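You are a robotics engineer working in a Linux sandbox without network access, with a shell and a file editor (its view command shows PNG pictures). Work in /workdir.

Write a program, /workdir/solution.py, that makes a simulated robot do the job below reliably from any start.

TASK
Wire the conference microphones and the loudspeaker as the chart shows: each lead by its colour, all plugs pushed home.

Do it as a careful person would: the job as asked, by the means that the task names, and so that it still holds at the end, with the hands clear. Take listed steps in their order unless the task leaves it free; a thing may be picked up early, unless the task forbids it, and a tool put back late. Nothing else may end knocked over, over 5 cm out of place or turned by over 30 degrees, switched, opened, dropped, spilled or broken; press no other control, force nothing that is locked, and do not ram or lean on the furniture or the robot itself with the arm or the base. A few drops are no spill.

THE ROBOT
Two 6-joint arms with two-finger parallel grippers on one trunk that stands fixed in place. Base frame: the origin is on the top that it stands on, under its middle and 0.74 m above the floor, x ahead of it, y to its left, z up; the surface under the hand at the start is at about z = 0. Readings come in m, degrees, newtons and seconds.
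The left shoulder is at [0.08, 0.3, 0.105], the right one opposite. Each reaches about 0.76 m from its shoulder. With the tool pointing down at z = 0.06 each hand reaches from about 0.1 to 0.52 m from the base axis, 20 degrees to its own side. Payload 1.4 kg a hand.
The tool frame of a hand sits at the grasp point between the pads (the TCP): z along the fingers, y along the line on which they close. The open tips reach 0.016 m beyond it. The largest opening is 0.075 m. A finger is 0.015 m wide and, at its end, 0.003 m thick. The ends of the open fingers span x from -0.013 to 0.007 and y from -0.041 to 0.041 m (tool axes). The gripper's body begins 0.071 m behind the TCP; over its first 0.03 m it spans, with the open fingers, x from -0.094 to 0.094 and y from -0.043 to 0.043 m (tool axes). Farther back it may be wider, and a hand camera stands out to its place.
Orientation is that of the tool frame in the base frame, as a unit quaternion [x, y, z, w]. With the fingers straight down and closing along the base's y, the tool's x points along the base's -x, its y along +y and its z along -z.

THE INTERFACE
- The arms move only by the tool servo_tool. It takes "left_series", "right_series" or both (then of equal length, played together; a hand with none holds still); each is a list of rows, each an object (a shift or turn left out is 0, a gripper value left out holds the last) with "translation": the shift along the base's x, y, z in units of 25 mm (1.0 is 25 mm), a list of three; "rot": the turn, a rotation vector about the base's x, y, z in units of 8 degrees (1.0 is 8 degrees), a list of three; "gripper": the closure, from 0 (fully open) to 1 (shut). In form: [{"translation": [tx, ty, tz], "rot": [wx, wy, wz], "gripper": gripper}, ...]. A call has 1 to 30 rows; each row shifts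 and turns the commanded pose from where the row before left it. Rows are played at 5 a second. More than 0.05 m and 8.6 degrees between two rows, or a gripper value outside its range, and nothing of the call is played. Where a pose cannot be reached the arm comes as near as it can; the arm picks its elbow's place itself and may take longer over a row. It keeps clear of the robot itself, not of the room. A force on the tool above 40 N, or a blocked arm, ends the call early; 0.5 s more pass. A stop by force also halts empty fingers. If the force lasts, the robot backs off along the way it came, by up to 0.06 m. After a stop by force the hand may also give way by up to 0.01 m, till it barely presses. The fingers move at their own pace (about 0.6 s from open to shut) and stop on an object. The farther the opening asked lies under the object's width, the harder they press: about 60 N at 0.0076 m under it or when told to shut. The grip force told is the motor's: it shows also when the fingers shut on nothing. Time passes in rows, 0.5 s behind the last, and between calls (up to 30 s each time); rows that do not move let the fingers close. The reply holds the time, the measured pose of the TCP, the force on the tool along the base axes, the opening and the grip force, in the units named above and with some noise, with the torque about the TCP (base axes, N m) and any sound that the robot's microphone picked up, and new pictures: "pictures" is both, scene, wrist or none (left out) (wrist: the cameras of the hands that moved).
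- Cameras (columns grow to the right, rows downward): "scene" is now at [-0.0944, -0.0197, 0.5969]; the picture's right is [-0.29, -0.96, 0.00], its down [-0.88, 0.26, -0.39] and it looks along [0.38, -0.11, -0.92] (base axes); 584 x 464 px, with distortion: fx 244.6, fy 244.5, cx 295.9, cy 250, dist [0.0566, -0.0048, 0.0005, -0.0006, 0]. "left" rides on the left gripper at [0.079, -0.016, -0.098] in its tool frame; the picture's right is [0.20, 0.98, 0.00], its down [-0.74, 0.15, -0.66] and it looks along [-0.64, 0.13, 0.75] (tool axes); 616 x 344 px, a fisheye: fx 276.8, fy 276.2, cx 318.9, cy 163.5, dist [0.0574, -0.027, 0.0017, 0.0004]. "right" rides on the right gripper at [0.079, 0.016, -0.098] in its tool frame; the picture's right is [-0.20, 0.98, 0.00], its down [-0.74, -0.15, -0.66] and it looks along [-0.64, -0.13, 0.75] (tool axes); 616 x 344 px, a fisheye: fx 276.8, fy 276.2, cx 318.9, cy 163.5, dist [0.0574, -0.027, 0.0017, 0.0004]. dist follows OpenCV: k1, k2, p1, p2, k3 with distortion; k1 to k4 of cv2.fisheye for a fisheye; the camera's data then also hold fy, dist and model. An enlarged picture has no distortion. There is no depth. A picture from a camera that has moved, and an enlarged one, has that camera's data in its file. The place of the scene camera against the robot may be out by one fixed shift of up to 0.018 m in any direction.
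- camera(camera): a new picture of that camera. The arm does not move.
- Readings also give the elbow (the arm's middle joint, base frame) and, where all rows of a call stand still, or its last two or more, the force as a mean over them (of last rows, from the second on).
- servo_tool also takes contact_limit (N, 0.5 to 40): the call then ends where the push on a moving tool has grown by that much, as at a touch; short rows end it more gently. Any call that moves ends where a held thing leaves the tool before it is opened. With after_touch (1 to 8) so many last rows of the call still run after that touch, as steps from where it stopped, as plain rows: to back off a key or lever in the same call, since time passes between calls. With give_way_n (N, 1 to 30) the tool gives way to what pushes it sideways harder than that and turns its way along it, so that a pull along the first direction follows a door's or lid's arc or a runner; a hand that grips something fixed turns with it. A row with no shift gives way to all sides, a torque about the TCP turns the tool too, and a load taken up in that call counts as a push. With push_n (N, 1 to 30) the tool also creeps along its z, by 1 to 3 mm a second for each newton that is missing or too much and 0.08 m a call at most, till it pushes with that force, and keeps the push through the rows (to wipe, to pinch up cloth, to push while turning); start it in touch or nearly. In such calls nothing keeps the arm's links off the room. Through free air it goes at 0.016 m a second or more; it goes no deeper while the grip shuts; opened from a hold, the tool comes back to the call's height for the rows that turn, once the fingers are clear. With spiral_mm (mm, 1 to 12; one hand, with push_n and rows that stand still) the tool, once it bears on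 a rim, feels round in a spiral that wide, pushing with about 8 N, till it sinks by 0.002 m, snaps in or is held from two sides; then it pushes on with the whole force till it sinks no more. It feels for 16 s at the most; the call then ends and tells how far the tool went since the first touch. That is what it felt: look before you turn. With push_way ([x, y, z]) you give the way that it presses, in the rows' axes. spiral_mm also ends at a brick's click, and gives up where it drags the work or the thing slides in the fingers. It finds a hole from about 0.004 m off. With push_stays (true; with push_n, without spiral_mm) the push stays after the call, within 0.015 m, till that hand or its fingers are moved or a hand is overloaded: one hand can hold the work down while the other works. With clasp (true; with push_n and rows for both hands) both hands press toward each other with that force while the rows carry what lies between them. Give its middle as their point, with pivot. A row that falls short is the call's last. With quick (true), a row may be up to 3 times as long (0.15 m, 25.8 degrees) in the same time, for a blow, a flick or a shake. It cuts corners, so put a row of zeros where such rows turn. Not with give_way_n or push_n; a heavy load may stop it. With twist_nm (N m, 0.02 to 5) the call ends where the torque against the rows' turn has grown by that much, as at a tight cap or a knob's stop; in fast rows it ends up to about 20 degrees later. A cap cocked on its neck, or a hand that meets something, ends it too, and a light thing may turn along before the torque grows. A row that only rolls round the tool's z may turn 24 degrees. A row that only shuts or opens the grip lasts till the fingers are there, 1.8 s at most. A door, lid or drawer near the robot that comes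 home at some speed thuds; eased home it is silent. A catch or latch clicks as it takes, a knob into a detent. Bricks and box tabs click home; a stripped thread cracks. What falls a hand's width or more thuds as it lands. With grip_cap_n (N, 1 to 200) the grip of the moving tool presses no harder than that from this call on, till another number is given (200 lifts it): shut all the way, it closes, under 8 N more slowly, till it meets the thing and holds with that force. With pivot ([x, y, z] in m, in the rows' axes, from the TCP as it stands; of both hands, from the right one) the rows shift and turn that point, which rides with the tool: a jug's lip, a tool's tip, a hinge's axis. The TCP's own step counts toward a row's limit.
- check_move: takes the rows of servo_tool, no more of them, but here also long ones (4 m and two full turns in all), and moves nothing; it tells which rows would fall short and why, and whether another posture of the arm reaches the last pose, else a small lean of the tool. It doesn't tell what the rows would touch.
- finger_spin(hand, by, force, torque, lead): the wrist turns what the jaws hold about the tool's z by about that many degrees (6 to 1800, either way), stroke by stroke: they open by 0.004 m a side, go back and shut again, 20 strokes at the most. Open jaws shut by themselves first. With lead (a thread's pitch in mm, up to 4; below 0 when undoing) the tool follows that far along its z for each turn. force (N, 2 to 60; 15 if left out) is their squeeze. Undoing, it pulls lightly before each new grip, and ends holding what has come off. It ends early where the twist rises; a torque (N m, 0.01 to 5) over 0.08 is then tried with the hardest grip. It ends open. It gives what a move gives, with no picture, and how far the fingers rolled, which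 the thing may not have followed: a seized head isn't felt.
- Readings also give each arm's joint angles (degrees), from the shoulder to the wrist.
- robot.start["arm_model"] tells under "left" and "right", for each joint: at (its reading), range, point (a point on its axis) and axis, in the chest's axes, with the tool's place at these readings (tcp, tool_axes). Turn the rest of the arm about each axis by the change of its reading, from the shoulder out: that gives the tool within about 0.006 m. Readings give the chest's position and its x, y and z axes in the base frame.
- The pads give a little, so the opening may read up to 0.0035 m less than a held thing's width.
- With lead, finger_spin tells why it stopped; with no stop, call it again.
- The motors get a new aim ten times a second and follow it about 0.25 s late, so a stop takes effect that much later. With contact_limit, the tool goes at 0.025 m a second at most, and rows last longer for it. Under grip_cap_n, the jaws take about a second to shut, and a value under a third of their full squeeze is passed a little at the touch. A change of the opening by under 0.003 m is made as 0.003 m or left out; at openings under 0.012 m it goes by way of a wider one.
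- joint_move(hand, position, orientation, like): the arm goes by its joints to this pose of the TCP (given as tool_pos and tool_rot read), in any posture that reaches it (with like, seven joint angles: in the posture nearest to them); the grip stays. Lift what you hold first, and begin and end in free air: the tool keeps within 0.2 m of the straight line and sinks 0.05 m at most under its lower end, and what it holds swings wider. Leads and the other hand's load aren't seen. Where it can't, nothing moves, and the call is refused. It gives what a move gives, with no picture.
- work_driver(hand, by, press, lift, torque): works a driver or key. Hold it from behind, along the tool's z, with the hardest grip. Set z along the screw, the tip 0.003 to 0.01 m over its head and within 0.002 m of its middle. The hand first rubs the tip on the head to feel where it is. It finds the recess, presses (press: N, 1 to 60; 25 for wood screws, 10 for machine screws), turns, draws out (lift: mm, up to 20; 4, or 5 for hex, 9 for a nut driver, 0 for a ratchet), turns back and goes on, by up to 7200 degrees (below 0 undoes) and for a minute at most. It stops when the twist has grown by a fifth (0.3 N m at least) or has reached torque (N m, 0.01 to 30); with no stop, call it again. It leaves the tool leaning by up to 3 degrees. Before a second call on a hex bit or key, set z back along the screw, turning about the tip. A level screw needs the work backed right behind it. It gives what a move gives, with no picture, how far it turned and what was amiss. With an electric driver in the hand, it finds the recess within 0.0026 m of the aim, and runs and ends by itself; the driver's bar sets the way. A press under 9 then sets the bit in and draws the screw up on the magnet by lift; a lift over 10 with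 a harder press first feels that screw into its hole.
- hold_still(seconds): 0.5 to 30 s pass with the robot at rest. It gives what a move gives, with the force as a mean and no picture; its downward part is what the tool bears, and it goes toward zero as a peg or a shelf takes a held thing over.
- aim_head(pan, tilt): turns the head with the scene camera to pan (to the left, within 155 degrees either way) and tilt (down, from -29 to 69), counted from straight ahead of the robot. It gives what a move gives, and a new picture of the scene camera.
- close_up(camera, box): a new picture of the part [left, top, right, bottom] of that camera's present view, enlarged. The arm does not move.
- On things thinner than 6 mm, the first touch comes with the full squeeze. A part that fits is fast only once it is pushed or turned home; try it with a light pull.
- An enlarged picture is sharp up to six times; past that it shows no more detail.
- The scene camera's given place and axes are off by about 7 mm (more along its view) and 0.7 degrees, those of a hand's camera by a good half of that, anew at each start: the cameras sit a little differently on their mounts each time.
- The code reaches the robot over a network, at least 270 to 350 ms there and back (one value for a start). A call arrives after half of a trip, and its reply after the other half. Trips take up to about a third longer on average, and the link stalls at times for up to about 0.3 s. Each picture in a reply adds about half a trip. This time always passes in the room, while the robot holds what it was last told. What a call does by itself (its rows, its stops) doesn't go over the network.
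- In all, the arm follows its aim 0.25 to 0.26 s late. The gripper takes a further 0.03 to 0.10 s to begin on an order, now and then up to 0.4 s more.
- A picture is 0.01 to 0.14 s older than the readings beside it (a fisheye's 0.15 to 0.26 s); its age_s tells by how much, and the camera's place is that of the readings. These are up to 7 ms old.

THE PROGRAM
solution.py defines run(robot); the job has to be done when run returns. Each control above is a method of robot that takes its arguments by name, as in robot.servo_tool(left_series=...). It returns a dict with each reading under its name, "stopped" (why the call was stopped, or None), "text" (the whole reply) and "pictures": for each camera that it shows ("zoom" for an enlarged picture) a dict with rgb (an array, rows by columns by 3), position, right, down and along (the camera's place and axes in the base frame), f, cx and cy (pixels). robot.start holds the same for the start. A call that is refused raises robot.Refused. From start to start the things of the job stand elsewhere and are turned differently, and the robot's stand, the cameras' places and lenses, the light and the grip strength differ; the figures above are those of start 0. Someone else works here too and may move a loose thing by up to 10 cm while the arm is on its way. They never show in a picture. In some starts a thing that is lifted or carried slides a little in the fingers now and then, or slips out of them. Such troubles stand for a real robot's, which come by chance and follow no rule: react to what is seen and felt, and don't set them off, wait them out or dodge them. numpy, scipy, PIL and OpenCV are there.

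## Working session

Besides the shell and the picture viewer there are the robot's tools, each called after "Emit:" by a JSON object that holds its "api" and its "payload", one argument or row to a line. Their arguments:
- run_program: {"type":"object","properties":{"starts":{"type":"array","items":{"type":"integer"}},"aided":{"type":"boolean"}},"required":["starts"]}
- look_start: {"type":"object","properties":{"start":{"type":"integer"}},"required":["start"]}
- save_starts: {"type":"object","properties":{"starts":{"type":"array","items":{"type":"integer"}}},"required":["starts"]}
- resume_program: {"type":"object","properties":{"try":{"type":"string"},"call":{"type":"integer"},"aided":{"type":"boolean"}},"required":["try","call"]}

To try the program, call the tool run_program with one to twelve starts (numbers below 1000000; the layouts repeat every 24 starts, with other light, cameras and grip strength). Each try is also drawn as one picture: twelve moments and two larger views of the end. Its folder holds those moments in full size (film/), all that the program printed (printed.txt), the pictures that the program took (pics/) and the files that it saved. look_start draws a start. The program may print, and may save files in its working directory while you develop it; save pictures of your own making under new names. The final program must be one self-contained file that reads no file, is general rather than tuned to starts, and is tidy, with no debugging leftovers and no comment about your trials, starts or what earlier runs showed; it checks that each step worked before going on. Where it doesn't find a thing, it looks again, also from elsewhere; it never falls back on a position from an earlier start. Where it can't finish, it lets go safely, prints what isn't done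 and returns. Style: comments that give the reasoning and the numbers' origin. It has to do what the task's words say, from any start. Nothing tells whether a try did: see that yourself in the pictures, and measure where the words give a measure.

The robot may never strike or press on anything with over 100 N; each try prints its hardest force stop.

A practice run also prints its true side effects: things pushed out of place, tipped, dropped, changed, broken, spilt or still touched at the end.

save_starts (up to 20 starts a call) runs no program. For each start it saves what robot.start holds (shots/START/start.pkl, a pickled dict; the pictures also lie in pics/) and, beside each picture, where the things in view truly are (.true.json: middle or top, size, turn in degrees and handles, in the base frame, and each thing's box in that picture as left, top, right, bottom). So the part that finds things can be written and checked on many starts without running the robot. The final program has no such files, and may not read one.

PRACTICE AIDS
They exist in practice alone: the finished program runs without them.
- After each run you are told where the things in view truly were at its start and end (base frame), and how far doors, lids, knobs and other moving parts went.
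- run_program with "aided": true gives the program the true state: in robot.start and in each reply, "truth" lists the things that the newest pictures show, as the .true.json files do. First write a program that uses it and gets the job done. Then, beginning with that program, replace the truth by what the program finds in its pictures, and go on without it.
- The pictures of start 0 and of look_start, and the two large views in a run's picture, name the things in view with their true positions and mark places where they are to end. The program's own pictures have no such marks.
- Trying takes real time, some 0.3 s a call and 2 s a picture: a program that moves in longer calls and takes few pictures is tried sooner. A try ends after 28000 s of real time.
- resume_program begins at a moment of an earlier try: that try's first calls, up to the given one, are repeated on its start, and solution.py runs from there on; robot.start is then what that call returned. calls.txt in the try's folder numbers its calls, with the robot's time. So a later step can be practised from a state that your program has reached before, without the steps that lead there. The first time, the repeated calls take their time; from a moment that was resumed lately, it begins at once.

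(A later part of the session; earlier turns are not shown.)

```bash
cd /workdir && cat build.sh && wc -l src/*.py exp/*.py && cat src/00_head.py src/10_arm.py
```

```text
#!/bin/bash
# ./build.sh            -> final solution.py
# ./build.sh a.py b.py  -> solution.py with the dev layers appended
cd /workdir
python3 - "$@" <<'P'
import sys,glob
lib='\n\n\n'.join(open(f).read().strip('\n') for f in sorted(glob.glob('src/*.py')))+'\n'
open('lib.py','w').write(lib)
s=lib+''.join('\n\n'+open(f).read() for f in sys.argv[1:])
compile(s,'solution.py','exec')
open('solution.py','w').write(s)
P
  111 src/00_head.py
  107 src/10_arm.py
  120 src/20_rig.py
  100 src/30_view.py
  230 src/40_fit.py
  139 src/50_units.py
  110 src/60_bench.py
  201 src/70_job.py
   69 exp/dbg.py
   25 exp/e5.py
   11 exp/e6.py
   15 exp/e7.py
 1238 total
"""Wire the conference set as its chart shows.

The plugs lie flat on the table and have to go into their sockets nose down, their wide side
running from front to back.  A hand that has picked a plug off the table cannot hold it so without
its wrist meeting the goosenecks.  So each plug is re-gripped in the air:

    1. the hand that will plug it in (the worker) picks it up from above;
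    2. the other hand (the helper) takes it by the nose and gives it a quarter turn;
    3. the worker takes it again from behind, by its wide faces;
    4. the worker comes at the socket from the front, pushes the plug home and tests it.

The arms' readings are off by millimetres and degrees, and a socket leaves half a millimetre of
play.  The head camera therefore only says roughly where things are.  Each grip and each insertion
is steered by the hand's own camera, which sees the fingers and the goal in one picture.

Lengths are in metres, angles in radians, poses are 4 x 4 matrices in the base frame.
"""
import itertools
from dataclasses import dataclass, field

import cv2
import numpy as np
from scipy import ndimage
from scipy.optimize import least_squares
from scipy.sparse.csgraph import dijkstra
from scipy.spatial import ConvexHull
from scipy.spatial.transform import Rotation

MM = 1e-3
DEG = np.pi / 180
X, Y, Z = 0, 1, 2
UP = np.array([0.0, 0.0, 1.0])
HANDS = ("left", "right")
OTHER = {"left": "right", "right": "left"}


class Setback(Exception):
    """A step did not work; the caller tidies up and tries again."""


# ------------------------------------------------------------------------------------------------
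# Poses.  Where it makes sense these take arrays, so that many poses are worked out at once.
# ------------------------------------------------------------------------------------------------

def turn(axis, angle):
    """A turn about the X, Y or Z axis."""
    pose = np.tile(np.eye(4), np.shape(angle) + (1, 1))
    i, j = (axis + 1) % 3, (axis + 2) % 3
    pose[..., i, i] = pose[..., j, j] = np.cos(angle)
    pose[..., j, i] = np.sin(angle)
    pose[..., i, j] = -np.sin(angle)
    return pose


def shift(x=0.0, y=0.0, z=0.0):
    vector = np.stack(np.broadcast_arrays(x, y, z), -1)
    pose = np.tile(np.eye(4), vector.shape[:-1] + (1, 1))
    pose[..., :3, 3] = vector
    return pose


def inverse(pose):
    return np.linalg.inv(pose)


def place(pose, points):
    """Points given in the frame `pose`, in the frame that `pose` is given in."""
    points = np.asarray(points, float)
    if points.ndim == 1:
        return pose[..., :3, :3] @ points + pose[..., :3, 3]
    return points @ np.swapaxes(pose[..., :3, :3], -1, -2) + pose[..., None, :3, 3]


def from_vector(vector):
    """The pose for six numbers: a shift and a rotation vector."""
    pose = shift(*vector[:3])
    pose[:3, :3] = Rotation.from_rotvec(vector[3:]).as_matrix()
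    return pose


def to_vector(pose):
    return np.r_[pose[:3, 3], Rotation.from_matrix(pose[:3, :3]).as_rotvec()]


def gap(pose, other):
    """The distance and the angle between two poses."""
    vector = to_vector(inverse(pose) @ other)
    return length(vector[:3]), length(vector[3:])


def heading(pose):
    """Which way a pose's x axis points, seen from above."""
    return np.arctan2(pose[..., Y, X], pose[..., X, X])


def wrap(angle):
    return (angle + np.pi) % (2 * np.pi) - np.pi


def length(vectors):
    return np.linalg.norm(vectors, axis=-1)


def ramp(value, low, high):
    """0 at `low`, 1 at `high`, level beyond them."""
    return np.clip((value - low) / (high - low), 0, 1)


def grid(xs, ys, zs):
    """All points with these coordinates; a single number adds no dimension."""
    return np.squeeze(np.stack(np.meshgrid(xs, ys, zs, indexing="ij"), -1))
# ------------------------------------------------------------------------------------------------
# The arms' geometry.  Lengths and joint ranges are those of robot.start["arm_model"], restated for
# six angles: base yaw, shoulder, elbow and wrist pitch, wrist sway, roll about the fingers.
# ------------------------------------------------------------------------------------------------

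ARM_BASE = {"left": np.array([0.06, 0.3, 0.105]), "right": np.array([0.06, -0.3, 0.105])}
SHOULDER, UPPER_ARM, FOREARM, WRIST_LINK = 0.02, 0.264, 0.25224, 0.074
FOREARM_BEND = 13.76 * DEG
WRIST_TO_TOOL = turn(Y, np.pi) @ shift(0.044, 0, 0.1663)
JOINT_LOW = np.array([-148, -88, 20, -88, -88, -118]) * DEG  # the elbow is kept short of straight
JOINT_HIGH = np.array([148, 118, 175, 88, 88, 118]) * DEG


def links(hand, q):
    """The frames of the six links, each with its origin on its joint's axis, and of the tool."""
    q = np.moveaxis(q, -1, 0)
    steps = [shift(*ARM_BASE[hand]) @ turn(Z, q[0]),
             shift(x=SHOULDER) @ turn(Y, q[1]),
             shift(z=UPPER_ARM) @ turn(Y, q[2] - FOREARM_BEND),
             shift(z=FOREARM) @ turn(Y, q[3] + FOREARM_BEND - np.pi),
             shift(z=-WRIST_LINK) @ turn(X, q[4]),
             turn(Z, q[5]),
             WRIST_TO_TOOL]
    return list(itertools.accumulate(steps, np.matmul))


def tool_pose(hand, q):
    return links(hand, q)[-1]


def joints_for(hand, tool):
    """The joint angles for a tool pose, elbow up.  Out of reach, the elbow comes out straight."""
    wrist = tool @ inverse(WRIST_TO_TOOL)
    x, y, z = np.moveaxis(wrist[..., :3, 3] - ARM_BASE[hand], -1, 0)
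    yaw = np.arctan2(y, x)
    axes = turn(Z, -yaw) @ wrist
    pitch = np.arctan2(axes[..., X, Z], axes[..., Z, Z])
    sway = np.arcsin(np.clip(-axes[..., Y, Z], -1, 1))
    roll = np.arctan2(axes[..., Y, X], axes[..., Y, Y])
    out = np.hypot(x, y) - SHOULDER + WRIST_LINK * np.sin(pitch)
    up = z + WRIST_LINK * np.cos(pitch)
    cosine = (out ** 2 + up ** 2 - UPPER_ARM ** 2 - FOREARM ** 2) / (2 * UPPER_ARM * FOREARM)
    bend = np.arccos(np.clip(cosine, -1, 1))
    shoulder = np.arctan2(out, up) - np.arctan2(FOREARM * np.sin(bend),
                                                UPPER_ARM + FOREARM * np.cos(bend))
    elbow = bend + FOREARM_BEND
    return np.stack([yaw, shoulder, elbow, wrap(pitch + np.pi - shoulder - elbow), sway, roll], -1)


def joint_room(q):
    """How far the nearest joint is from the end of its range."""
    return np.minimum(q - JOINT_LOW, JOINT_HIGH - q).min(-1)


def jacobian(hand, q, point):
    """How a point that rides on the tool shifts (3 rows) and turns (3 rows) with each joint."""
    frames = np.array(links(hand, q)[:6])
    axes = frames[range(6), :3, [Z, Y, Y, Y, X, Z]]
    return np.hstack([np.cross(axes, point - frames[:, :3, 3]), axes]).T


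# The arm's bulk as balls (x, y, z, radius in mm) by link: the hand from the robot's description,
# the rest as measured in the head camera's pictures.
ARM_BALLS = {
    0: [(0, 0, 0, 60)],
    1: [(0, 0, z, 48) for z in (60, 130, 200, 264)],
    2: [(-35, 0, 60, 48), (-30, 0, 110, 42), (-20, 0, 160, 40), (-10, 0, 210, 40)],
    3: [(0, 0, 0, 46), (35, 0, -35, 36), (38, 0, -74, 38)],
    6: [(-44, 0, -166, 38), (-44, 0, -125, 36), (87, 0, -107, 32), (50, 0, -115, 16),
        (15, 0, -120, 18)] + [(x, y, -88, 22) for x in (-76, -44, -12) for y in (-25, 25)],
}
# A finger is a wedge; y counts outward from its pad.  Its edge on the camera's side runs along the
# tool's z, the other slants back at 45 degrees.
FINGER_BALLS = np.array([(0, 1, 11, 5), (-3, 2, 1, 7), (-1, 3, -14, 8), (-16, 3, -14, 8),
                         (-6, 6, -34, 11), (-32, 6, -31, 11), (-8, 9, -56, 14), (-48, 9, -50, 14),
                         (-66, 10, -66, 14)]) * MM
FINGER_CORNERS = np.array([(x, y, z) for xs, ys, z in (((-5, 5), (0, 3), 16),
                                                       ((-80, 7), (0, 24), -71))
                           for x in xs for y in ys]) * MM


def fingers(points, opening):
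    """Points on one finger, as they lie on each of the two in the tool frame."""
    return [(points[:, :3] + [0, opening / 2, 0]) * [1, side, 1] for side in (1, -1)]


def arm_balls(hand, q, opening, load=np.zeros((0, 4))):
    """The centres and radii of the balls that stand for an arm and what it holds."""
    frames = links(hand, q)
    groups = [(link, np.array(balls) * MM) for link, balls in ARM_BALLS.items()] + [(-1, load)]
    groups += [(-1, np.c_[finger, FINGER_BALLS[:, 3]]) for finger in fingers(FINGER_BALLS, opening)]
    return (np.concatenate([place(frames[link], balls[:, :3]) for link, balls in groups], -2),
            np.concatenate([balls[:, 3] for _, balls in groups]))


def ball_clearance(balls, others):
    """The narrowest gap between two sets of balls."""
    (a, a_radii), (b, b_radii) = balls, others
    square = ((a ** 2).sum(-1)[..., :, None] + (b ** 2).sum(-1)[..., None, :]
              - 2 * a @ np.swapaxes(b, -1, -2))
    return (np.sqrt(np.abs(square)) - a_radii[:, None] - b_radii).min((-1, -2))


def box_distance(points, pose, half):
    """How far points lie outside a box (below 0: inside)."""
    beyond = np.abs(place(inverse(pose), points)) - half
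    return length(np.maximum(beyond, 0)) + np.minimum(beyond.max(-1), 0)
```

```bash
cd /workdir && cat src/20_rig.py src/30_view.py
```

```text
# ------------------------------------------------------------------------------------------------
# Driving the arms
# ------------------------------------------------------------------------------------------------

FULL_OPENING = 0.075
ROW_SHIFT, ROW_TURN = 0.025, 8 * DEG  # the units of servo_tool's rows
# Measured on the arms: a sliding joint trails its command by this much, through friction ...
JOINT_LAG = np.array([0.45, 1.35, 1.05, 1.05, 1.25, 0.75]) * DEG
# ... and a blocked one presses with this many N m for each radian that the command lies ahead.
JOINT_STIFFNESS = np.array([80, 80, 80, 10, 10, 10])


class Rig:
    """The robot with its latest readings, and the joint angles that each arm was last told."""

    def __init__(self, robot):
        self.robot = robot
        self.reading = robot.start
        self.cameras = dict(robot.start["pictures"])
        self.told = {hand: self.joints(hand) for hand in HANDS}
        self.lag = {hand: np.array([-JOINT_LAG, JOINT_LAG]) for hand in HANDS}
        self.load = {hand: np.zeros((0, 4)) for hand in HANDS}  # balls in the tool frame
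        self.mount = {hand: inverse(self.tool(hand)) @ View(self.cameras[hand]).pose
                      for hand in HANDS}  # the hand cameras' poses in their tool frames

    def call(self, control, **arguments):
        reply = getattr(self.robot, control)(**arguments)
        if "left_tool_pos" in reply:
            self.reading = reply
        self.cameras.update(reply["pictures"])
        return reply

    def tool(self, hand):
        pose = shift(*self.reading[hand + "_tool_pos"])
        pose[:3, :3] = Rotation.from_quat(self.reading[hand + "_tool_rot"]).as_matrix()
        return pose

    def joints(self, hand):
        """Worked out from the tool's pose, which is read more finely than the angles are."""
        return joints_for(hand, self.tool(hand))

    def opening(self, hand):
        return self.reading[hand + "_opening"]

    def balls(self, hand, q=None):
        """An arm's bulk with what it holds, as it stands or at other joint angles."""
        q = self.joints(hand) if q is None else q
        return arm_balls(hand, q, self.opening(hand), self.load[hand])

    def finger_solids(self, hand, tool=None):
        tool = self.tool(hand) if tool is None else tool
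        return [place(tool, finger) for finger in fingers(FINGER_CORNERS, self.opening(hand))]

    def play(self, hand, commands, opening=None, **options):
        """Send joint angles, a row for each (more where one would be too long)."""
        poses = [tool_pose(hand, self.told[hand])]
        for q in np.clip(commands, JOINT_LOW, JOINT_HIGH):
            distance, angle = gap(poses[-1], tool_pose(hand, q))
            count = int(max(distance / 0.045, angle / (8.2 * DEG))) + 1
            poses += list(tool_pose(hand, np.linspace(self.told[hand], q, count + 1)[1:]))
            self.told[hand] = q
        rows = [{"translation": ((b - a)[:3, 3] / ROW_SHIFT).tolist(),
                 "rot": (to_vector(b @ inverse(a))[3:] / ROW_TURN).tolist()}
                for a, b in zip(poses, poses[1:])]
        if opening is not None:
            rows[0]["gripper"] = 1 - opening / FULL_OPENING
        for first in range(0, len(rows), 30):
            reply = self.call("servo_tool", **{hand + "_series": rows[first:first + 30]}, **options)
            if reply["stopped"]:
                self.told[hand] = self.joints(hand)
                raise Setback(f"the {hand} arm was stopped: {reply['stopped']}")
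        return reply

    def follow(self, hand, path, opening=None):
        """Move along a path of joint angles, a row for each.

        Each joint is told to go further than it should by its lag.  At the end that lead is taken
        back: the joint stays where friction holds it, without creeping on.  What is still missing
        then corrects the lag for the next move.
        """
        start = self.joints(hand)
        steps = np.diff(np.vstack([start, path]), axis=0)
        ways = np.where(np.abs(steps) > 0.01 * DEG, np.sign(steps), 0)
        lag = self.lag[hand]
        commands = path + lag[0] * (ways < 0) + lag[1] * (ways > 0)
        reply = self.play(hand, [*commands, commands[-1], commands[-1], path[-1]], opening)
        end = self.joints(hand)
        missing = np.clip(path[-1] - end, -0.3 * DEG, 0.3 * DEG)
        for row, way in enumerate((-1, 1)):
            learnt = way * (lag[row] + 0.6 * missing * (ways[-1] == way))
            lag[row] = way * np.clip(learnt, 0.2 * JOINT_LAG, 1.8 * JOINT_LAG)
        return reply

    def line(self, hand, goal, pace=0.012):
        """The path that takes the tool straight to a pose, by `pace` metres a row at most."""
        start = self.tool(hand)
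        distance, angle = gap(start, goal)
        count = int(max(distance / pace, angle / (5 * DEG))) + 1
        vector = to_vector(inverse(start) @ goal)
        return joints_for(hand, np.array([start @ from_vector(vector * (k + 1) / count)
                                          for k in range(count)]))

    def glide(self, hand, goal, pace=0.012, opening=None):
        path = self.line(hand, goal, pace)
        if joint_room(path).min() < -1 * DEG:
            raise Setback(f"the {hand} arm does not reach")
        return self.follow(hand, path, opening)

    def grip(self, hand, opening):
        """Open or shut the fingers; gives the opening that they come to."""
        self.play(hand, [self.told[hand]] * 2, opening)
        return self.opening(hand)


def joint_line(hand, start, goal, pace=0.03, pace_angle=7 * DEG):
    """Even steps from one set of joint angles to another, without the first."""
    probe = tool_pose(hand, np.linspace(start, goal, 9))
    distance = length(np.diff(probe[:, :3, 3], axis=0)).sum()
    count = int(max(distance / pace, np.abs(goal - start).max() / pace_angle)) + 1
    return np.linspace(start, goal, count + 1)[1:]
# ------------------------------------------------------------------------------------------------
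# Pictures
# ------------------------------------------------------------------------------------------------

class View:
    """A picture with its camera's pose (x right, y down, z ahead), corrected by `fix`."""

    def __init__(self, picture, fix=np.eye(4)):
        self.rgb = np.asarray(picture["rgb"], np.float32)
        self.focus = picture["f"]
        self.centre = np.array([picture["cx"], picture["cy"]])
        self.size = np.array(self.rgb.shape[1::-1])
        self.bulge = np.ravel(picture.get("dist", (0, 0)))[:2]
        pose = shift(*picture["position"])
        pose[:3, :3] = np.column_stack([picture[axis] for axis in ("right", "down", "along")])
        self.pose = fix @ pose
        self.eye = self.pose[:3, 3]
        self.from_base = inverse(self.pose)

    def pixels(self, points):
        local = place(self.from_base, points)
        flat = local[..., :2] / np.maximum(local[..., 2:], 0.01)
        square = np.minimum((flat ** 2).sum(-1, keepdims=True), 4)
        return self.centre + self.focus * flat * np.polyval([*self.bulge[::-1], 1], square)

    def rays(self, pixels):
        flat = (np.asarray(pixels) - self.centre) / self.focus
        rays = np.concatenate([flat, np.ones_like(flat[..., :1])], -1) @ self.pose[:3, :3].T
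        return rays / length(rays)[..., None]

    def at_height(self, pixels, height):
        rays = self.rays(pixels)
        return self.eye + rays * (height - self.eye[Z]) / np.minimum(rays[..., 2:], -0.01)

    def scale(self, point):
        """Pixels to the metre at a point."""
        return self.focus / max(place(self.from_base, point)[Z], 0.01)

    def shows(self, pixels, border=2):
        return ((pixels >= border) & (pixels < self.size - border)).all(-1)


def sample(image, pixels):
    """An image's values at any array of pixel positions."""
    grid = np.asarray(pixels, np.float32).reshape(len(pixels), -1, 2)
    values = cv2.remap(image, grid, None, cv2.INTER_LINEAR, borderMode=cv2.BORDER_REPLICATE)
    return values.reshape(pixels.shape[:-1] + image.shape[2:])


def head_view(rig, point, radius, fix=np.eye(4)):
    """An enlarged picture of the head camera that shows `radius` metres round a point."""
    wide = View(rig.cameras["scene"], fix)
    half = np.clip(radius * wide.scale(point), 20, 0.45 * wide.size[Y])
    middle = np.clip(wide.pixels(point), half, wide.size - half)
    box = np.r_[middle - half, middle + half].tolist()
    return View(rig.call("close_up", camera="scene", box=box)["pictures"]["zoom"], fix)


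def hand_view(rig, hand, spread, rise=0.0):
    """An enlarged picture of a hand's camera, reaching `spread` radians to each side.

    The fingertips are about in its middle; `rise` shifts it toward where they point.
    """
    wide = View(rig.cameras[hand])
    half = min(spread * wide.focus, wide.size[Y] / 2 - 2)
    middle = np.clip(wide.centre - [0, rise * wide.focus], half, wide.size - half)
    box = np.r_[middle - half, middle + half].tolist()
    picture = rig.call("close_up", camera=hand, box=box)["pictures"]["zoom"]
    return View(picture, rig.tool(hand) @ rig.mount[hand] @ inverse(View(picture).pose))


FINGERTIP = np.array([[4.5, 1.7, 16.0]]) * MM  # the point of a finger that its camera sees foremost


def fingertip_pixels(view, backdrop):
    """The two fingertips, as what has come dark into the view since `backdrop`; right one first."""
    ratio = cv2.GaussianBlur((view.rgb.sum(2) + 9) / (backdrop.rgb.sum(2) + 9), (0, 0), 1.0)
    ratio /= np.median(ratio[:len(ratio) // 4])  # no finger comes here: it shows the exposure
    labels, _ = ndimage.label(ndimage.binary_opening(ratio < 0.75, iterations=2))
    sizes = np.bincount(labels.ravel())[1:]
    tips = []
    for label in np.argsort(-sizes)[:2] + 1:
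        rows, columns = np.nonzero(labels == label)
        width = np.sum(rows == rows.min() + 30)  # some 2.5 mm down, a tip is 2 to 3 mm wide
        if len(rows) > 5000 and rows.min() > 0 and 12 < width < 60:
            tips.append((columns[rows < rows.min() + 8].mean(), rows.min()))
    return np.array(sorted(tips, reverse=True)) if len(tips) == 2 else None


def fit_mount(sightings):
    """The hand camera's error that explains where the fingertips were seen at some openings."""
    def misfit(vector):
        unfix = inverse(from_vector(vector))
        pixels = [view.pixels(place(tool @ unfix, np.vstack(fingers(FINGERTIP, opening)))) - tips
                  for view, tool, opening, tips in sightings]
        # The robot's description puts the error at some 4 mm and 0.4 degrees.
        return np.r_[np.ravel(pixels), vector[:3] / (4 * MM), vector[3:] / (0.4 * DEG)]

    result = least_squares(misfit, np.zeros(6), x_scale=MM)
    return from_vector(result.x) if np.abs(result.fun).max() < 5 else None
```

```bash
cd /workdir && cat src/40_fit.py
```

```text
# ------------------------------------------------------------------------------------------------
# Finding a known shape's pose by laying its outline on the edges in a picture
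# ------------------------------------------------------------------------------------------------

@dataclass
class Fit:
    pose: np.ndarray
    support: float  # the share of the visible outline that lies on a fitting edge


def hidden(view, points, solids):
    """Which points lie behind one of some convex solids, each given by its corners."""
    result = np.zeros(len(points), bool)
    for corners in solids:
        faces = ConvexHull(corners).equations
        at_eye = faces[:, :3] @ view.eye + faces[:, 3]
        change = (points - view.eye) @ faces[:, :3].T
        crossing = -at_eye / np.where(change == 0, 1e-12, change)
        enters = np.where(change < 0, crossing, 0).max(1)
        leaves = np.where(change >= 0, crossing, 1).min(1)
        result |= enters < leaves
    return result


def along_loop(view, pose, loop, spacing=0.8 * MM):
    """Evenly spaced points round a convex loop, and their outward directions in the picture."""
    loop = np.vstack([loop, loop[:1]])
    pixels = view.pixels(place(pose, loop))
    sides = np.diff(pixels, axis=0)
    ends = np.r_[0, np.cumsum(length(sides))]
    marks = np.arange(0.1, ends[-1], max(spacing * view.scale(pose[:3, 3]), 1.5))
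    side = np.searchsorted(ends, marks) - 1
    normals = sides[side, ::-1] * [1, -1] / length(sides[side])[:, None]
    normals *= np.sign(((pixels[side] - pixels.mean(0)) * normals).sum())
    return np.column_stack([np.interp(marks, ends, column) for column in loop.T]), normals


def find_edges(view, shape, pixels, normals, reach):
    """The best edge across each outline point, up to `reach` pixels off, and whether there is one.

    A shape's `signal` is what changes most sharply at its edges; its `contrast` rates, from 0 to
    1, whether the colours inside and outside an edge suit it.
    """
    side = 3  # pixels from an edge at which its blur has died away
    steps = np.arange(-reach - side - 1, reach + side + 2)
    across = pixels[:, None] + steps[:, None] * normals[:, None]
    along = normals[:, None, ::-1] * [1, -1]
    colours = np.mean([sample(view.rgb, across + k * along) for k in (-1.5, 0, 1.5)], 0)
    slope = length(ndimage.gaussian_filter1d(shape.signal(colours), 1.0, axis=1, order=1))
    colours = ndimage.gaussian_filter1d(colours, 0.8, axis=1)
    suits = shape.contrast(colours[:, :-2 * side], colours[:, 2 * side:])
    steps, slope = steps[side:-side], slope[:, side:-side]
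    merit = np.sqrt(slope) * suits * (1 - 0.4 * (steps / reach) ** 2)
    best, each = merit[:, 1:-1].argmax(1) + 1, np.arange(len(pixels))
    before, at, after = (slope[each, best + k] for k in (-1, 0, 1))
    fraction = np.clip((after - before) / np.maximum(4 * at - 2 * before - 2 * after, 0.1), -1, 1)
    found = (suits[each, best] > 0.3) & (at > 1.5)
    return pixels + (steps[best] + fraction)[:, None] * normals, found


def fit_outline(view, shape, guess, doubt, reach, covers=(), expected=None, axes=np.eye(4)):
    """Move a shape from `guess` until its outline lies on edges, sought up to `reach` metres off.

    `doubt` says how far (three shifts in mm and three turns in degrees, along `axes`) the pose may
    be from what is `expected`; it settles what the picture leaves open.  `covers` are solids that
    may hide parts of the outline.
    """
    expected = guess if expected is None else expected
    leeway = np.kron(np.eye(2), axes[:3, :3].T @ expected[:3, :3])
    leeway /= (np.array(doubt) * np.repeat([MM, DEG], 3))[:, None]
    prior = leeway.T @ leeway
    vector = to_vector(inverse(expected) @ guess)
    scale = view.scale(guess[:3, 3])
    close = max(1.0, 0.3 * MM * scale)
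    for span in np.geomspace(max(reach * scale, 3 * close), 3 * close, 5):
        pose = expected @ from_vector(vector)
        points, normals = shape.outline(view, pose)
        pixels = view.pixels(place(pose, points))
        seen = view.shows(pixels) & ~hidden(view, place(pose, points), covers)
        if seen.sum() < 20:
            return Fit(guess, 0.0)
        edges, found = find_edges(view, shape, pixels[seen], normals[seen], int(span))
        points, normals, edges = points[seen][found], normals[seen][found], edges[found]

        def misses(trial):
            pixels = view.pixels(place(expected @ from_vector(trial), points))
            return ((pixels - edges) * normals).sum(1)

        for _ in range(3):  # Gauss-Newton, with stray edges weighed down
            miss = misses(vector)
            slopes = np.column_stack([misses(vector + step) - miss for step in 1e-5 * np.eye(6)])
            slopes /= 1e-5
            scatter = span / 3
            weights = 1 / (scatter ** 2 + miss ** 2) * (np.abs(miss) < span)
            vector = vector - np.linalg.solve((slopes.T * weights) @ slopes + prior,
                                              (slopes.T * weights) @ miss + prior @ vector)
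    on_edge = 1 / (1 + (misses(vector) / (2 * close)) ** 2)
    return Fit(expected @ from_vector(vector), on_edge.sum() / seen.sum())


def locate(view, shape, guesses, doubt, reach, covers=(), axes=np.eye(4)):
    """The best fit of a shape that is turned like one of the guesses and within `reach` of it.

    Each guess's outline is slid over the picture; the few places where the colours on its two
    sides suit best are then fitted.
    """
    step = 1.5 * MM
    scale = view.scale(guesses[0][:3, 3])
    soft = cv2.GaussianBlur(view.rgb, (0, 0), 0.3 * step * scale)
    steps = np.arange(-round(reach / step), round(reach / step) + 1) * step
    slides = grid(steps, steps, 0)
    starts = []
    for guess in guesses:
        points, normals = (each[::2] for each in shape.outline(view, guess))
        pixels = view.pixels(place(guess, points)) + scale * slides[..., None, :2]
        inside, outside = (sample(soft, pixels + way * step * scale * normals) for way in (-1, 1))
        merit = (shape.contrast(inside, outside) * view.shows(pixels)).mean(-1)
        peaks = (merit == ndimage.maximum_filter(merit, 5)) & (merit > 0.15)
        starts += [(value, guess, slide) for value, slide in zip(merit[peaks], slides[peaks])]
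    fits = [fit_outline(view, shape, shift(*view.pose[:3, :3] @ slide) @ guess, doubt, 2 * step,
                        covers, guess, axes)
            for _, guess, slide in sorted(starts, key=lambda start: -start[0])[:4]]
    return max(fits, key=lambda fit: fit.support, default=Fit(guesses[0], 0.0))


# ------------------------------------------------------------------------------------------------
# The plugs.  A plug's frame sits in the middle of its body: x toward the nose, y across its wide
# face.  The sizes (mm) were measured in enlarged pictures and with the gripper.
# ------------------------------------------------------------------------------------------------

def block(back, front, width, height, rounding=0.0):
    """The corners of a box with rounded edges, in metres."""
    half = np.array([front - back, width, height]) / 2
    bulge = np.array([v for v in itertools.product(range(3), repeat=3) if 2 in v], float)
    corner = np.unique(half - rounding + rounding * bulge / length(bulge)[:, None], axis=0)
    signs = np.array(list(itertools.product((-1, 1), repeat=3)))
    return ((signs[:, None] * corner).reshape(-1, 3) + [(front + back) / 2, 0, 0]) * MM


def turned_part(*rings):
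    """The corners of a round part, from its (x, radius) pairs, in metres."""
    angles = np.linspace(0, 2 * np.pi, 24, endpoint=False)
    return np.array([(x, r * np.cos(a), r * np.sin(a)) for x, r in rings for a in angles]) * MM


def tint(rgb, colour):
    """How strongly a pixel has a colour, whatever the light's strength: about 1 on a lead.

    The grey room comes to 0.25 under the strongest colour casts, and a plug's face that is seen
    at a glancing angle fades to 0.5.
    """
    r, g, b = np.moveaxis(rgb / (rgb.sum(-1, keepdims=True) + 15), -1, 0)
    if colour == "red":
        return (r - g) / 0.48
    if colour == "blue":
        return (b - r) / 0.4
    if colour == "yellow":
        return (np.minimum(r, g) - b) / 0.33
    return 1 - ramp(np.ptp([r, g, b], axis=0), 0.12, 0.2)


class Plug:
    """The shape of a lead's plugs: a round jack on the white lead, flat ones on the others."""

    def __init__(self, colour):
        self.colour = colour
        self.is_round = colour == "white"
        if self.is_round:
            self.body = turned_part((-14, 5.5), (-12, 7.45), (14, 7.45))
            self.nose = turned_part((14, 3.175), (41, 3.175), (44, 1.0))
        else:
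            self.body = block(-14, 14, 17, 15, 1.5)
            self.nose = block(14, 26, 11.7, 8)
        self.boot = turned_part((-25.7, 3.0), (-14, 4.9))
        self.face, self.tip = self.body[:, X].max(), self.nose[:, X].max()

    def outline(self, view, pose):
        """The outline of body and boot; the grey nose only hides some of it."""
        parts = [self.body, self.boot, self.nose]
        pixels = [view.pixels(place(pose, part)).astype(np.float32) for part in parts]
        hulls = [cv2.convexHull(each, returnPoints=False)[:, 0] for each in pixels]
        pieces = []
        for k in (0, 1):
            points, normals = along_loop(view, pose, parts[k][hulls[k]])
            outside = view.pixels(place(pose, points)) + 2 * normals
            free = points[:, X] > self.boot[:, X].min() + 0.1 * MM  # the cable goes on from there
            for other in {0, 1, 2} - {k}:
                hull = pixels[other][hulls[other]]
                free &= np.array([cv2.pointPolygonTest(hull, tuple(p), False) < 0
                                  for p in outside], bool)
            pieces.append((points[free], normals[free]))
        return tuple(np.vstack(piece) for piece in zip(*pieces))

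    def signal(self, rgb):
        return rgb if self.is_round else 100 * ramp(tint(rgb, self.colour), 0, 0.8)[..., None]

    def contrast(self, inside, outside):
        own, beyond = tint(inside, self.colour), tint(outside, self.colour)
        if not self.is_round:
            return ramp(own, 0.25, 0.5) * (1 - ramp(beyond / np.maximum(own, 0.25), 0.35, 0.75))
        # White is told by being lighter than its background, though its shaded side may be darker.
        step = np.log((inside.sum(-1) + 9) / (outside.sum(-1) + 9))
        return own * np.max([1 - beyond, ramp(step, 0, 0.25), 0.5 * ramp(-step, 0, 0.15)], 0)


def lead_mask(view, colour, scale):
    """The pixels that have a lead's colour; `scale` is the view's pixels to the metre."""
    rgb = cv2.GaussianBlur(view.rgb, (0, 0), 1.0)
    mask = tint(rgb, colour) > 0.5
    if colour == "white":  # a white lead is some 1.5 times as light as the table round it
        light = rgb.mean(-1).astype(np.uint8)
        mask &= light > 1.2 * cv2.medianBlur(light, min(int(0.04 * scale), 120) * 2 + 1)
    return mask


def plug_spots(view, colour, scale):
    """The pixels at the middles of patches of a lead's colour that are too thick for its cable."""
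    mask = ndimage.binary_closing(lead_mask(view, colour, scale),  # bridges glints on the edges
                                  iterations=int(1.5 * MM * scale) + 1)
    depth = ndimage.distance_transform_edt(mask)
    labels, count = ndimage.label(depth > 4 * MM * scale)
    spots = [ndimage.center_of_mass(depth ** 2, labels, label)[::-1]
             for label in range(1, count + 1) if np.sum(labels == label) < (0.04 * scale) ** 2]
    return np.reshape(spots, (-1, 2))


def fit_loose_plug(view, plug, middle):
    """The pose of a plug that lies at a point, whichever way it is turned."""
    yaws = turn(Z, np.arange(0, 360, 15) * DEG)
    return locate(view, plug, shift(*middle) @ yaws, (20, 20, 1, 3, 3, 15), 4 * MM)
```

```bash
cd /workdir && cat src/50_units.py src/60_bench.py
```

```text
# ------------------------------------------------------------------------------------------------
# The units.  A unit's frame sits on its top, in the middle of its row of sockets: x toward its
# back, y to the left.  The sizes were measured in enlarged pictures.
# ------------------------------------------------------------------------------------------------

UNIT_HEIGHT, UNIT_FRONT, UNIT_BACK = 42 * MM, -38 * MM, 92 * MM


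def rounded_loop(depth, width, rounding):
    """A level rectangle with round corners; sizes in mm, points in metres."""
    angles = np.add.outer(np.arange(4) * 90, np.linspace(0.01, 89.99, 5)).ravel() * DEG
    circle = np.column_stack([np.cos(angles), np.sin(angles), 0 * angles])
    return (np.sign(circle) * (np.array([depth, width, 0]) / 2 - rounding) + rounding * circle) * MM


PLATE = rounded_loop(26, 28, 3)  # the light grey plate round each socket
FLAT_HOLE, ROUND_HOLE = rounded_loop(13, 9, 0.1), rounded_loop(7.2, 7.2, 3.59)


@dataclass
class Unit:
    name: str
    width: float
    sockets: dict  # name -> (y, whether it is round), from left to right
    pose: np.ndarray = None

    def socket(self, name):
        return self.pose @ shift(y=self.sockets[name][0])

    def outline(self, view, pose):
        """The edges of the light plates, round their rims and round their holes."""
        pieces = []
        for y, is_round in self.sockets.values():
            for loop, outward in ((PLATE, 1), (ROUND_HOLE if is_round else FLAT_HOLE, -1)):
                points, normals = along_loop(view, pose, loop + [0, y, 0])
                pieces.append((points, outward * normals))
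        return tuple(np.vstack(piece) for piece in zip(*pieces))

    @staticmethod
    def signal(rgb):
        return rgb

    @staticmethod
    def contrast(inside, outside):
        darker = ramp(np.log((inside.sum(-1) + 9) / (outside.sum(-1) + 9)), 0.05, 0.4)
        return darker * tint(inside, "white") * tint(outside, "white")


def make_units():
    in_and_out = {"IN": (34 * MM, False), "OUT": (-34 * MM, False)}
    units = [Unit("SPEAKER", 0.11, {"IN": (0.0, True)}),
             Unit("CONTROL", 0.17, {"SPEAKER": (56 * MM, True), "RECORD": (0.0, True),
                                    "MICS": (-56 * MM, False)})]
    units += [Unit(name, 0.12, in_and_out) for name in ("CHAIR", "GUEST", "CLERK")]
    return {unit.name: unit for unit in units}


def label_names(rgb, grey):
    """The units that a label's colour may stand for; `grey` is something grey in the same light.

    The limits are half of what the orange, the green and the purple label measure.
    """
    r, g, b = np.log((rgb + 3) / (grey + 3))
    greenness = g - (r + b) / 2
    if r - b > 0.6:
        return ["CHAIR"]
    if abs(greenness) > 0.1:
        return ["GUEST" if greenness > 0 else "CLERK"]
    return ["SPEAKER", "CONTROL"]


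def plate_likeness(view, frame, xs, ys):
    """For a millimetre grid on a level: how much lighter than hole and surround a plate would be."""
    pixels = view.pixels(place(frame, grid(xs, ys, 0)))
    light = np.log(cv2.GaussianBlur(sample(view.rgb, pixels).sum(-1), (0, 0), 0.8) + 9)

    def ring(radius):
        angles = np.linspace(0, 2 * np.pi, 16, endpoint=False)
        steps = np.rint(radius * np.column_stack([np.cos(angles), np.sin(angles)])).astype(int)
        return np.sort([np.roll(light, step, (0, 1)) for step in steps], 0)

    # The ranks allow for a cable across the plate and for the lettering in front of it.
    likeness = ring(10.5)[3:9].mean(0) - np.maximum(ring(2)[4:].mean(0), ring(21)[9])
    return likeness * view.shows(pixels, 10), light


def find_plates(view, middle, radius):
    """The poses of the free socket plates round a point, each up to quarter turns."""
    steps = np.arange(-radius, radius, MM)
    frame = shift(middle[X], middle[Y], UNIT_HEIGHT)
    likeness, light = plate_likeness(view, frame, steps, steps)
    labels, count = ndimage.label(likeness > 0.3)
    yaws = np.arange(0, 90, 2) * DEG
    corners = place(turn(Z, yaws), grid([-12, -10, 10, 12], [-12, -10, 10, 12], 0).reshape(-1, 3))
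    plates = []
    for spot in ndimage.center_of_mass(likeness, labels, range(1, count + 1)):
        lit = sample(light, (corners[..., :2] + spot)[..., ::-1]).mean(1)
        yaw = np.angle(np.sum(lit * np.exp(4j * yaws))) / 4
        plates.append(frame @ shift(*(np.array(spot) * MM - radius)) @ turn(Z, yaw))
    return plates


def colour_at(view, pose, points):
    return np.median(sample(view.rgb, view.pixels(place(pose, points.reshape(-1, 3)))), 0)


def sight_units(view, middle, radius, units):
    """(unit, fit) for whatever looks like a unit with a free socket near a point.

    Each plate is tried as each socket of each unit.  A try is right where the unit's other plates
    and its label are then found in their places.
    """
    label = grid(UNIT_FRONT, np.linspace(-41, 41, 21) * MM, np.array([-31, -29, -13, -11]) * MM)
    sightings = []
    for plate in find_plates(view, middle, radius):
        grey, dark = colour_at(view, plate, 0.7 * PLATE), colour_at(view, plate, 1.3 * PLATE)
        for unit, quarter in itertools.product(units, range(4)):
            for y, _ in unit.sockets.values():
                pose = plate @ turn(Z, quarter * 90 * DEG) @ shift(y=-y)
                corners = grid([UNIT_FRONT, 0.02], [-unit.width / 2, unit.width / 2], [-0.03, 0])
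                if (place(inverse(pose), view.eye)[X] > -0.15  # its front would be turned away
                        or not view.shows(view.pixels(place(pose, corners))).all()):
                    continue
                colour = colour_at(view, pose, label)
                if colour.max() > 1.1 * dark.max() and unit.name in label_names(colour, grey):
                    fit = fit_outline(view, unit, pose, (30, 30, 30, 0.01, 0.01, 8), 4 * MM)
                    if fit.support > 0.4:
                        sightings.append((unit, fit))
    return sightings


def best_sightings(sightings):
    """Name -> fit.  Of two that claim one spot, that which explains more plates is right."""
    chosen = {}
    for unit, fit in sorted(sightings, key=lambda s: -s[1].support ** 2 * len(s[0].sockets)):
        if unit.name not in chosen and all(gap(fit.pose, other.pose)[0] > 0.095
                                           for other in chosen.values()):
            chosen[unit.name] = fit
    return chosen
# ------------------------------------------------------------------------------------------------
# What stands on the table, and ways for the arms between it
# ------------------------------------------------------------------------------------------------

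# In a unit's frame: a microphone's gooseneck with its head, as balls, and the loudspeaker's tower.
GOOSENECK = np.array([(77, 0, z, 7) for z in range(5, 120, 16)]
                     + [(72, 0, 135, 7), (66, 0, 152, 7), (56, 0, 178, 16)]) * MM
TOWER = np.array([(32, -52, 0), (92, 52, 110)]) * MM
MAST = np.array([(-0.15, -0.04, 0), (0.01, 0.04, 0.7)])  # carries the head; in the base frame


def box(pose, corners):
    """The middle and the half sizes of a box between two corners."""
    low, high = np.asarray(corners)
    return pose @ shift(*(low + high) / 2), (high - low) / 2


class Bench:
    """The things that the arms have to keep clear of."""

    def __init__(self):
        self.units = make_units()
        self.head_fix = np.eye(4)  # the head camera's error, as far as it is known
        self.plugged = {}  # (unit, socket) -> colour

    def socket(self, key):
        return self.units[key[0]].socket(key[1])

    def row(self):
        """A frame on the table under the middle of the row of sockets, x toward the chart."""
        spots = np.array([unit.pose[:3, 3] for unit in self.units.values()])
        along = np.linalg.svd(spots - spots.mean(0))[2][0]
        along *= np.sign(along @ sum(unit.pose[:3, Y] for unit in self.units.values()))
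        return shift(*spots.mean(0)[:2]) @ turn(Z, np.arctan2(-along[X], along[Y]))

    def correct(self, error):
        """Shift all that the head camera has shown, and will show."""
        self.head_fix = shift(*error) @ self.head_fix
        for unit in self.units.values():
            unit.pose = shift(*error) @ unit.pose

    def casings(self):
        return [box(unit.pose, [(UNIT_FRONT, -unit.width / 2, -UNIT_HEIGHT),
                                (UNIT_BACK, unit.width / 2, 0)]) for unit in self.units.values()]

    def boxes(self):
        # The chart leans back by 30 degrees from just behind the units; the wall is behind it.
        chart = box(self.row() @ shift(x=0.115) @ turn(Y, 30 * DEG),
                    [(0, -0.24, 0), (0.1, 0.25, 0.32)])
        wall = box(self.row(), [(0.30, -2, 0), (1, 2, 2)])
        return self.casings() + [box(self.units["SPEAKER"].pose, TOWER), chart, wall,
                                 box(np.eye(4), MAST)]

    def balls(self):
        """The goosenecks, and the plugs that are in, with the upright part of their cables."""
        stub = np.array([(0, 0, z, 11) for z in (12, 30, 50, 70)]) * MM
        groups = [(unit.pose, GOOSENECK) for unit in self.units.values() if "OUT" in unit.sockets]
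        groups += [(self.socket(key), stub) for key in self.plugged]
        return (np.vstack([place(pose, balls[:, :3]) for pose, balls in groups]),
                np.concatenate([balls[:, 3] for _, balls in groups]))

    def clearance(self, balls):
        """The narrowest gap between an arm's balls and the table with all that stands on it."""
        centres, radii = balls
        gaps = [centres[..., Z]] + [box_distance(centres, *each) for each in self.boxes()]
        return np.minimum((np.min(gaps, 0) - radii).min(-1), ball_clearance(balls, self.balls()))


def rest_joints(hand, yaw=0.0, out=0.22, height=0.33, pitch=50 * DEG):
    """An arm folded up over its base: above all on the table, and out of the head camera's way."""
    return joints_for(hand, shift(*ARM_BASE[hand][:2]) @ turn(Z, yaw) @ shift(out, 0, height)
                      @ turn(Y, np.pi - pitch))


def plan_route(hand, start, goal, room):
    """A path of joint angles along which `room` (joint angles -> metres to spare) stays ample.

    It is the shortest way through some random postures between the two ends and the folded arm;
    a leg is only checked once a shortest way would use it.
    """
    ends = np.array([start, goal])
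    end_points, end_room = tool_pose(hand, ends)[:, :3, 3], room(ends)
    random = np.random.default_rng(0)
    for wanted, count in ((0.03, 120), (0.02, 200), (0.008, 300)):
        def free(q):  # near an end that has little room, less will have to do
            away = length(tool_pose(hand, q)[:, None, :3, 3] - end_points)
            return room(q) > np.minimum((end_room - 4 * MM + 0.1 * away).min(1), wanted)

        mix = random.dirichlet([0.6, 0.6, 0.35], count)
        nodes = mix @ [start, goal, rest_joints(hand)]
        nodes[:, 0] = mix[:, :2] @ ends[:, 0] / mix[:, :2].sum(1)
        nodes += random.normal(size=nodes.shape) * random.uniform(0, 20 * DEG, (count, 1))
        nodes = np.vstack([ends, nodes[free(nodes) & (joint_room(nodes) > 2 * DEG)]])
        weighted = nodes * [0.4, 0.4, 0.35, 0.25, 0.2, 0.08]  # each joint's lever, in metres
        legs = length(weighted[:, None] - weighted) + 0.01
        for _ in range(count):
            before = dijkstra(legs, indices=1, return_predecessors=True)[1]
            if before[0] < 0:
                break
            path, node = [], 0
            while node != 1:
                a, b = nodes[node], nodes[before[node]]
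                if not free(joint_line(hand, a, b, 0.012, 3 * DEG)).all():
                    legs[node, before[node]] = legs[before[node], node] = 0
                    break
                path.append(joint_line(hand, a, b))
                node = before[node]
            else:
                return np.vstack(path)
    raise Setback(f"there is no free way for the {hand} arm")
```

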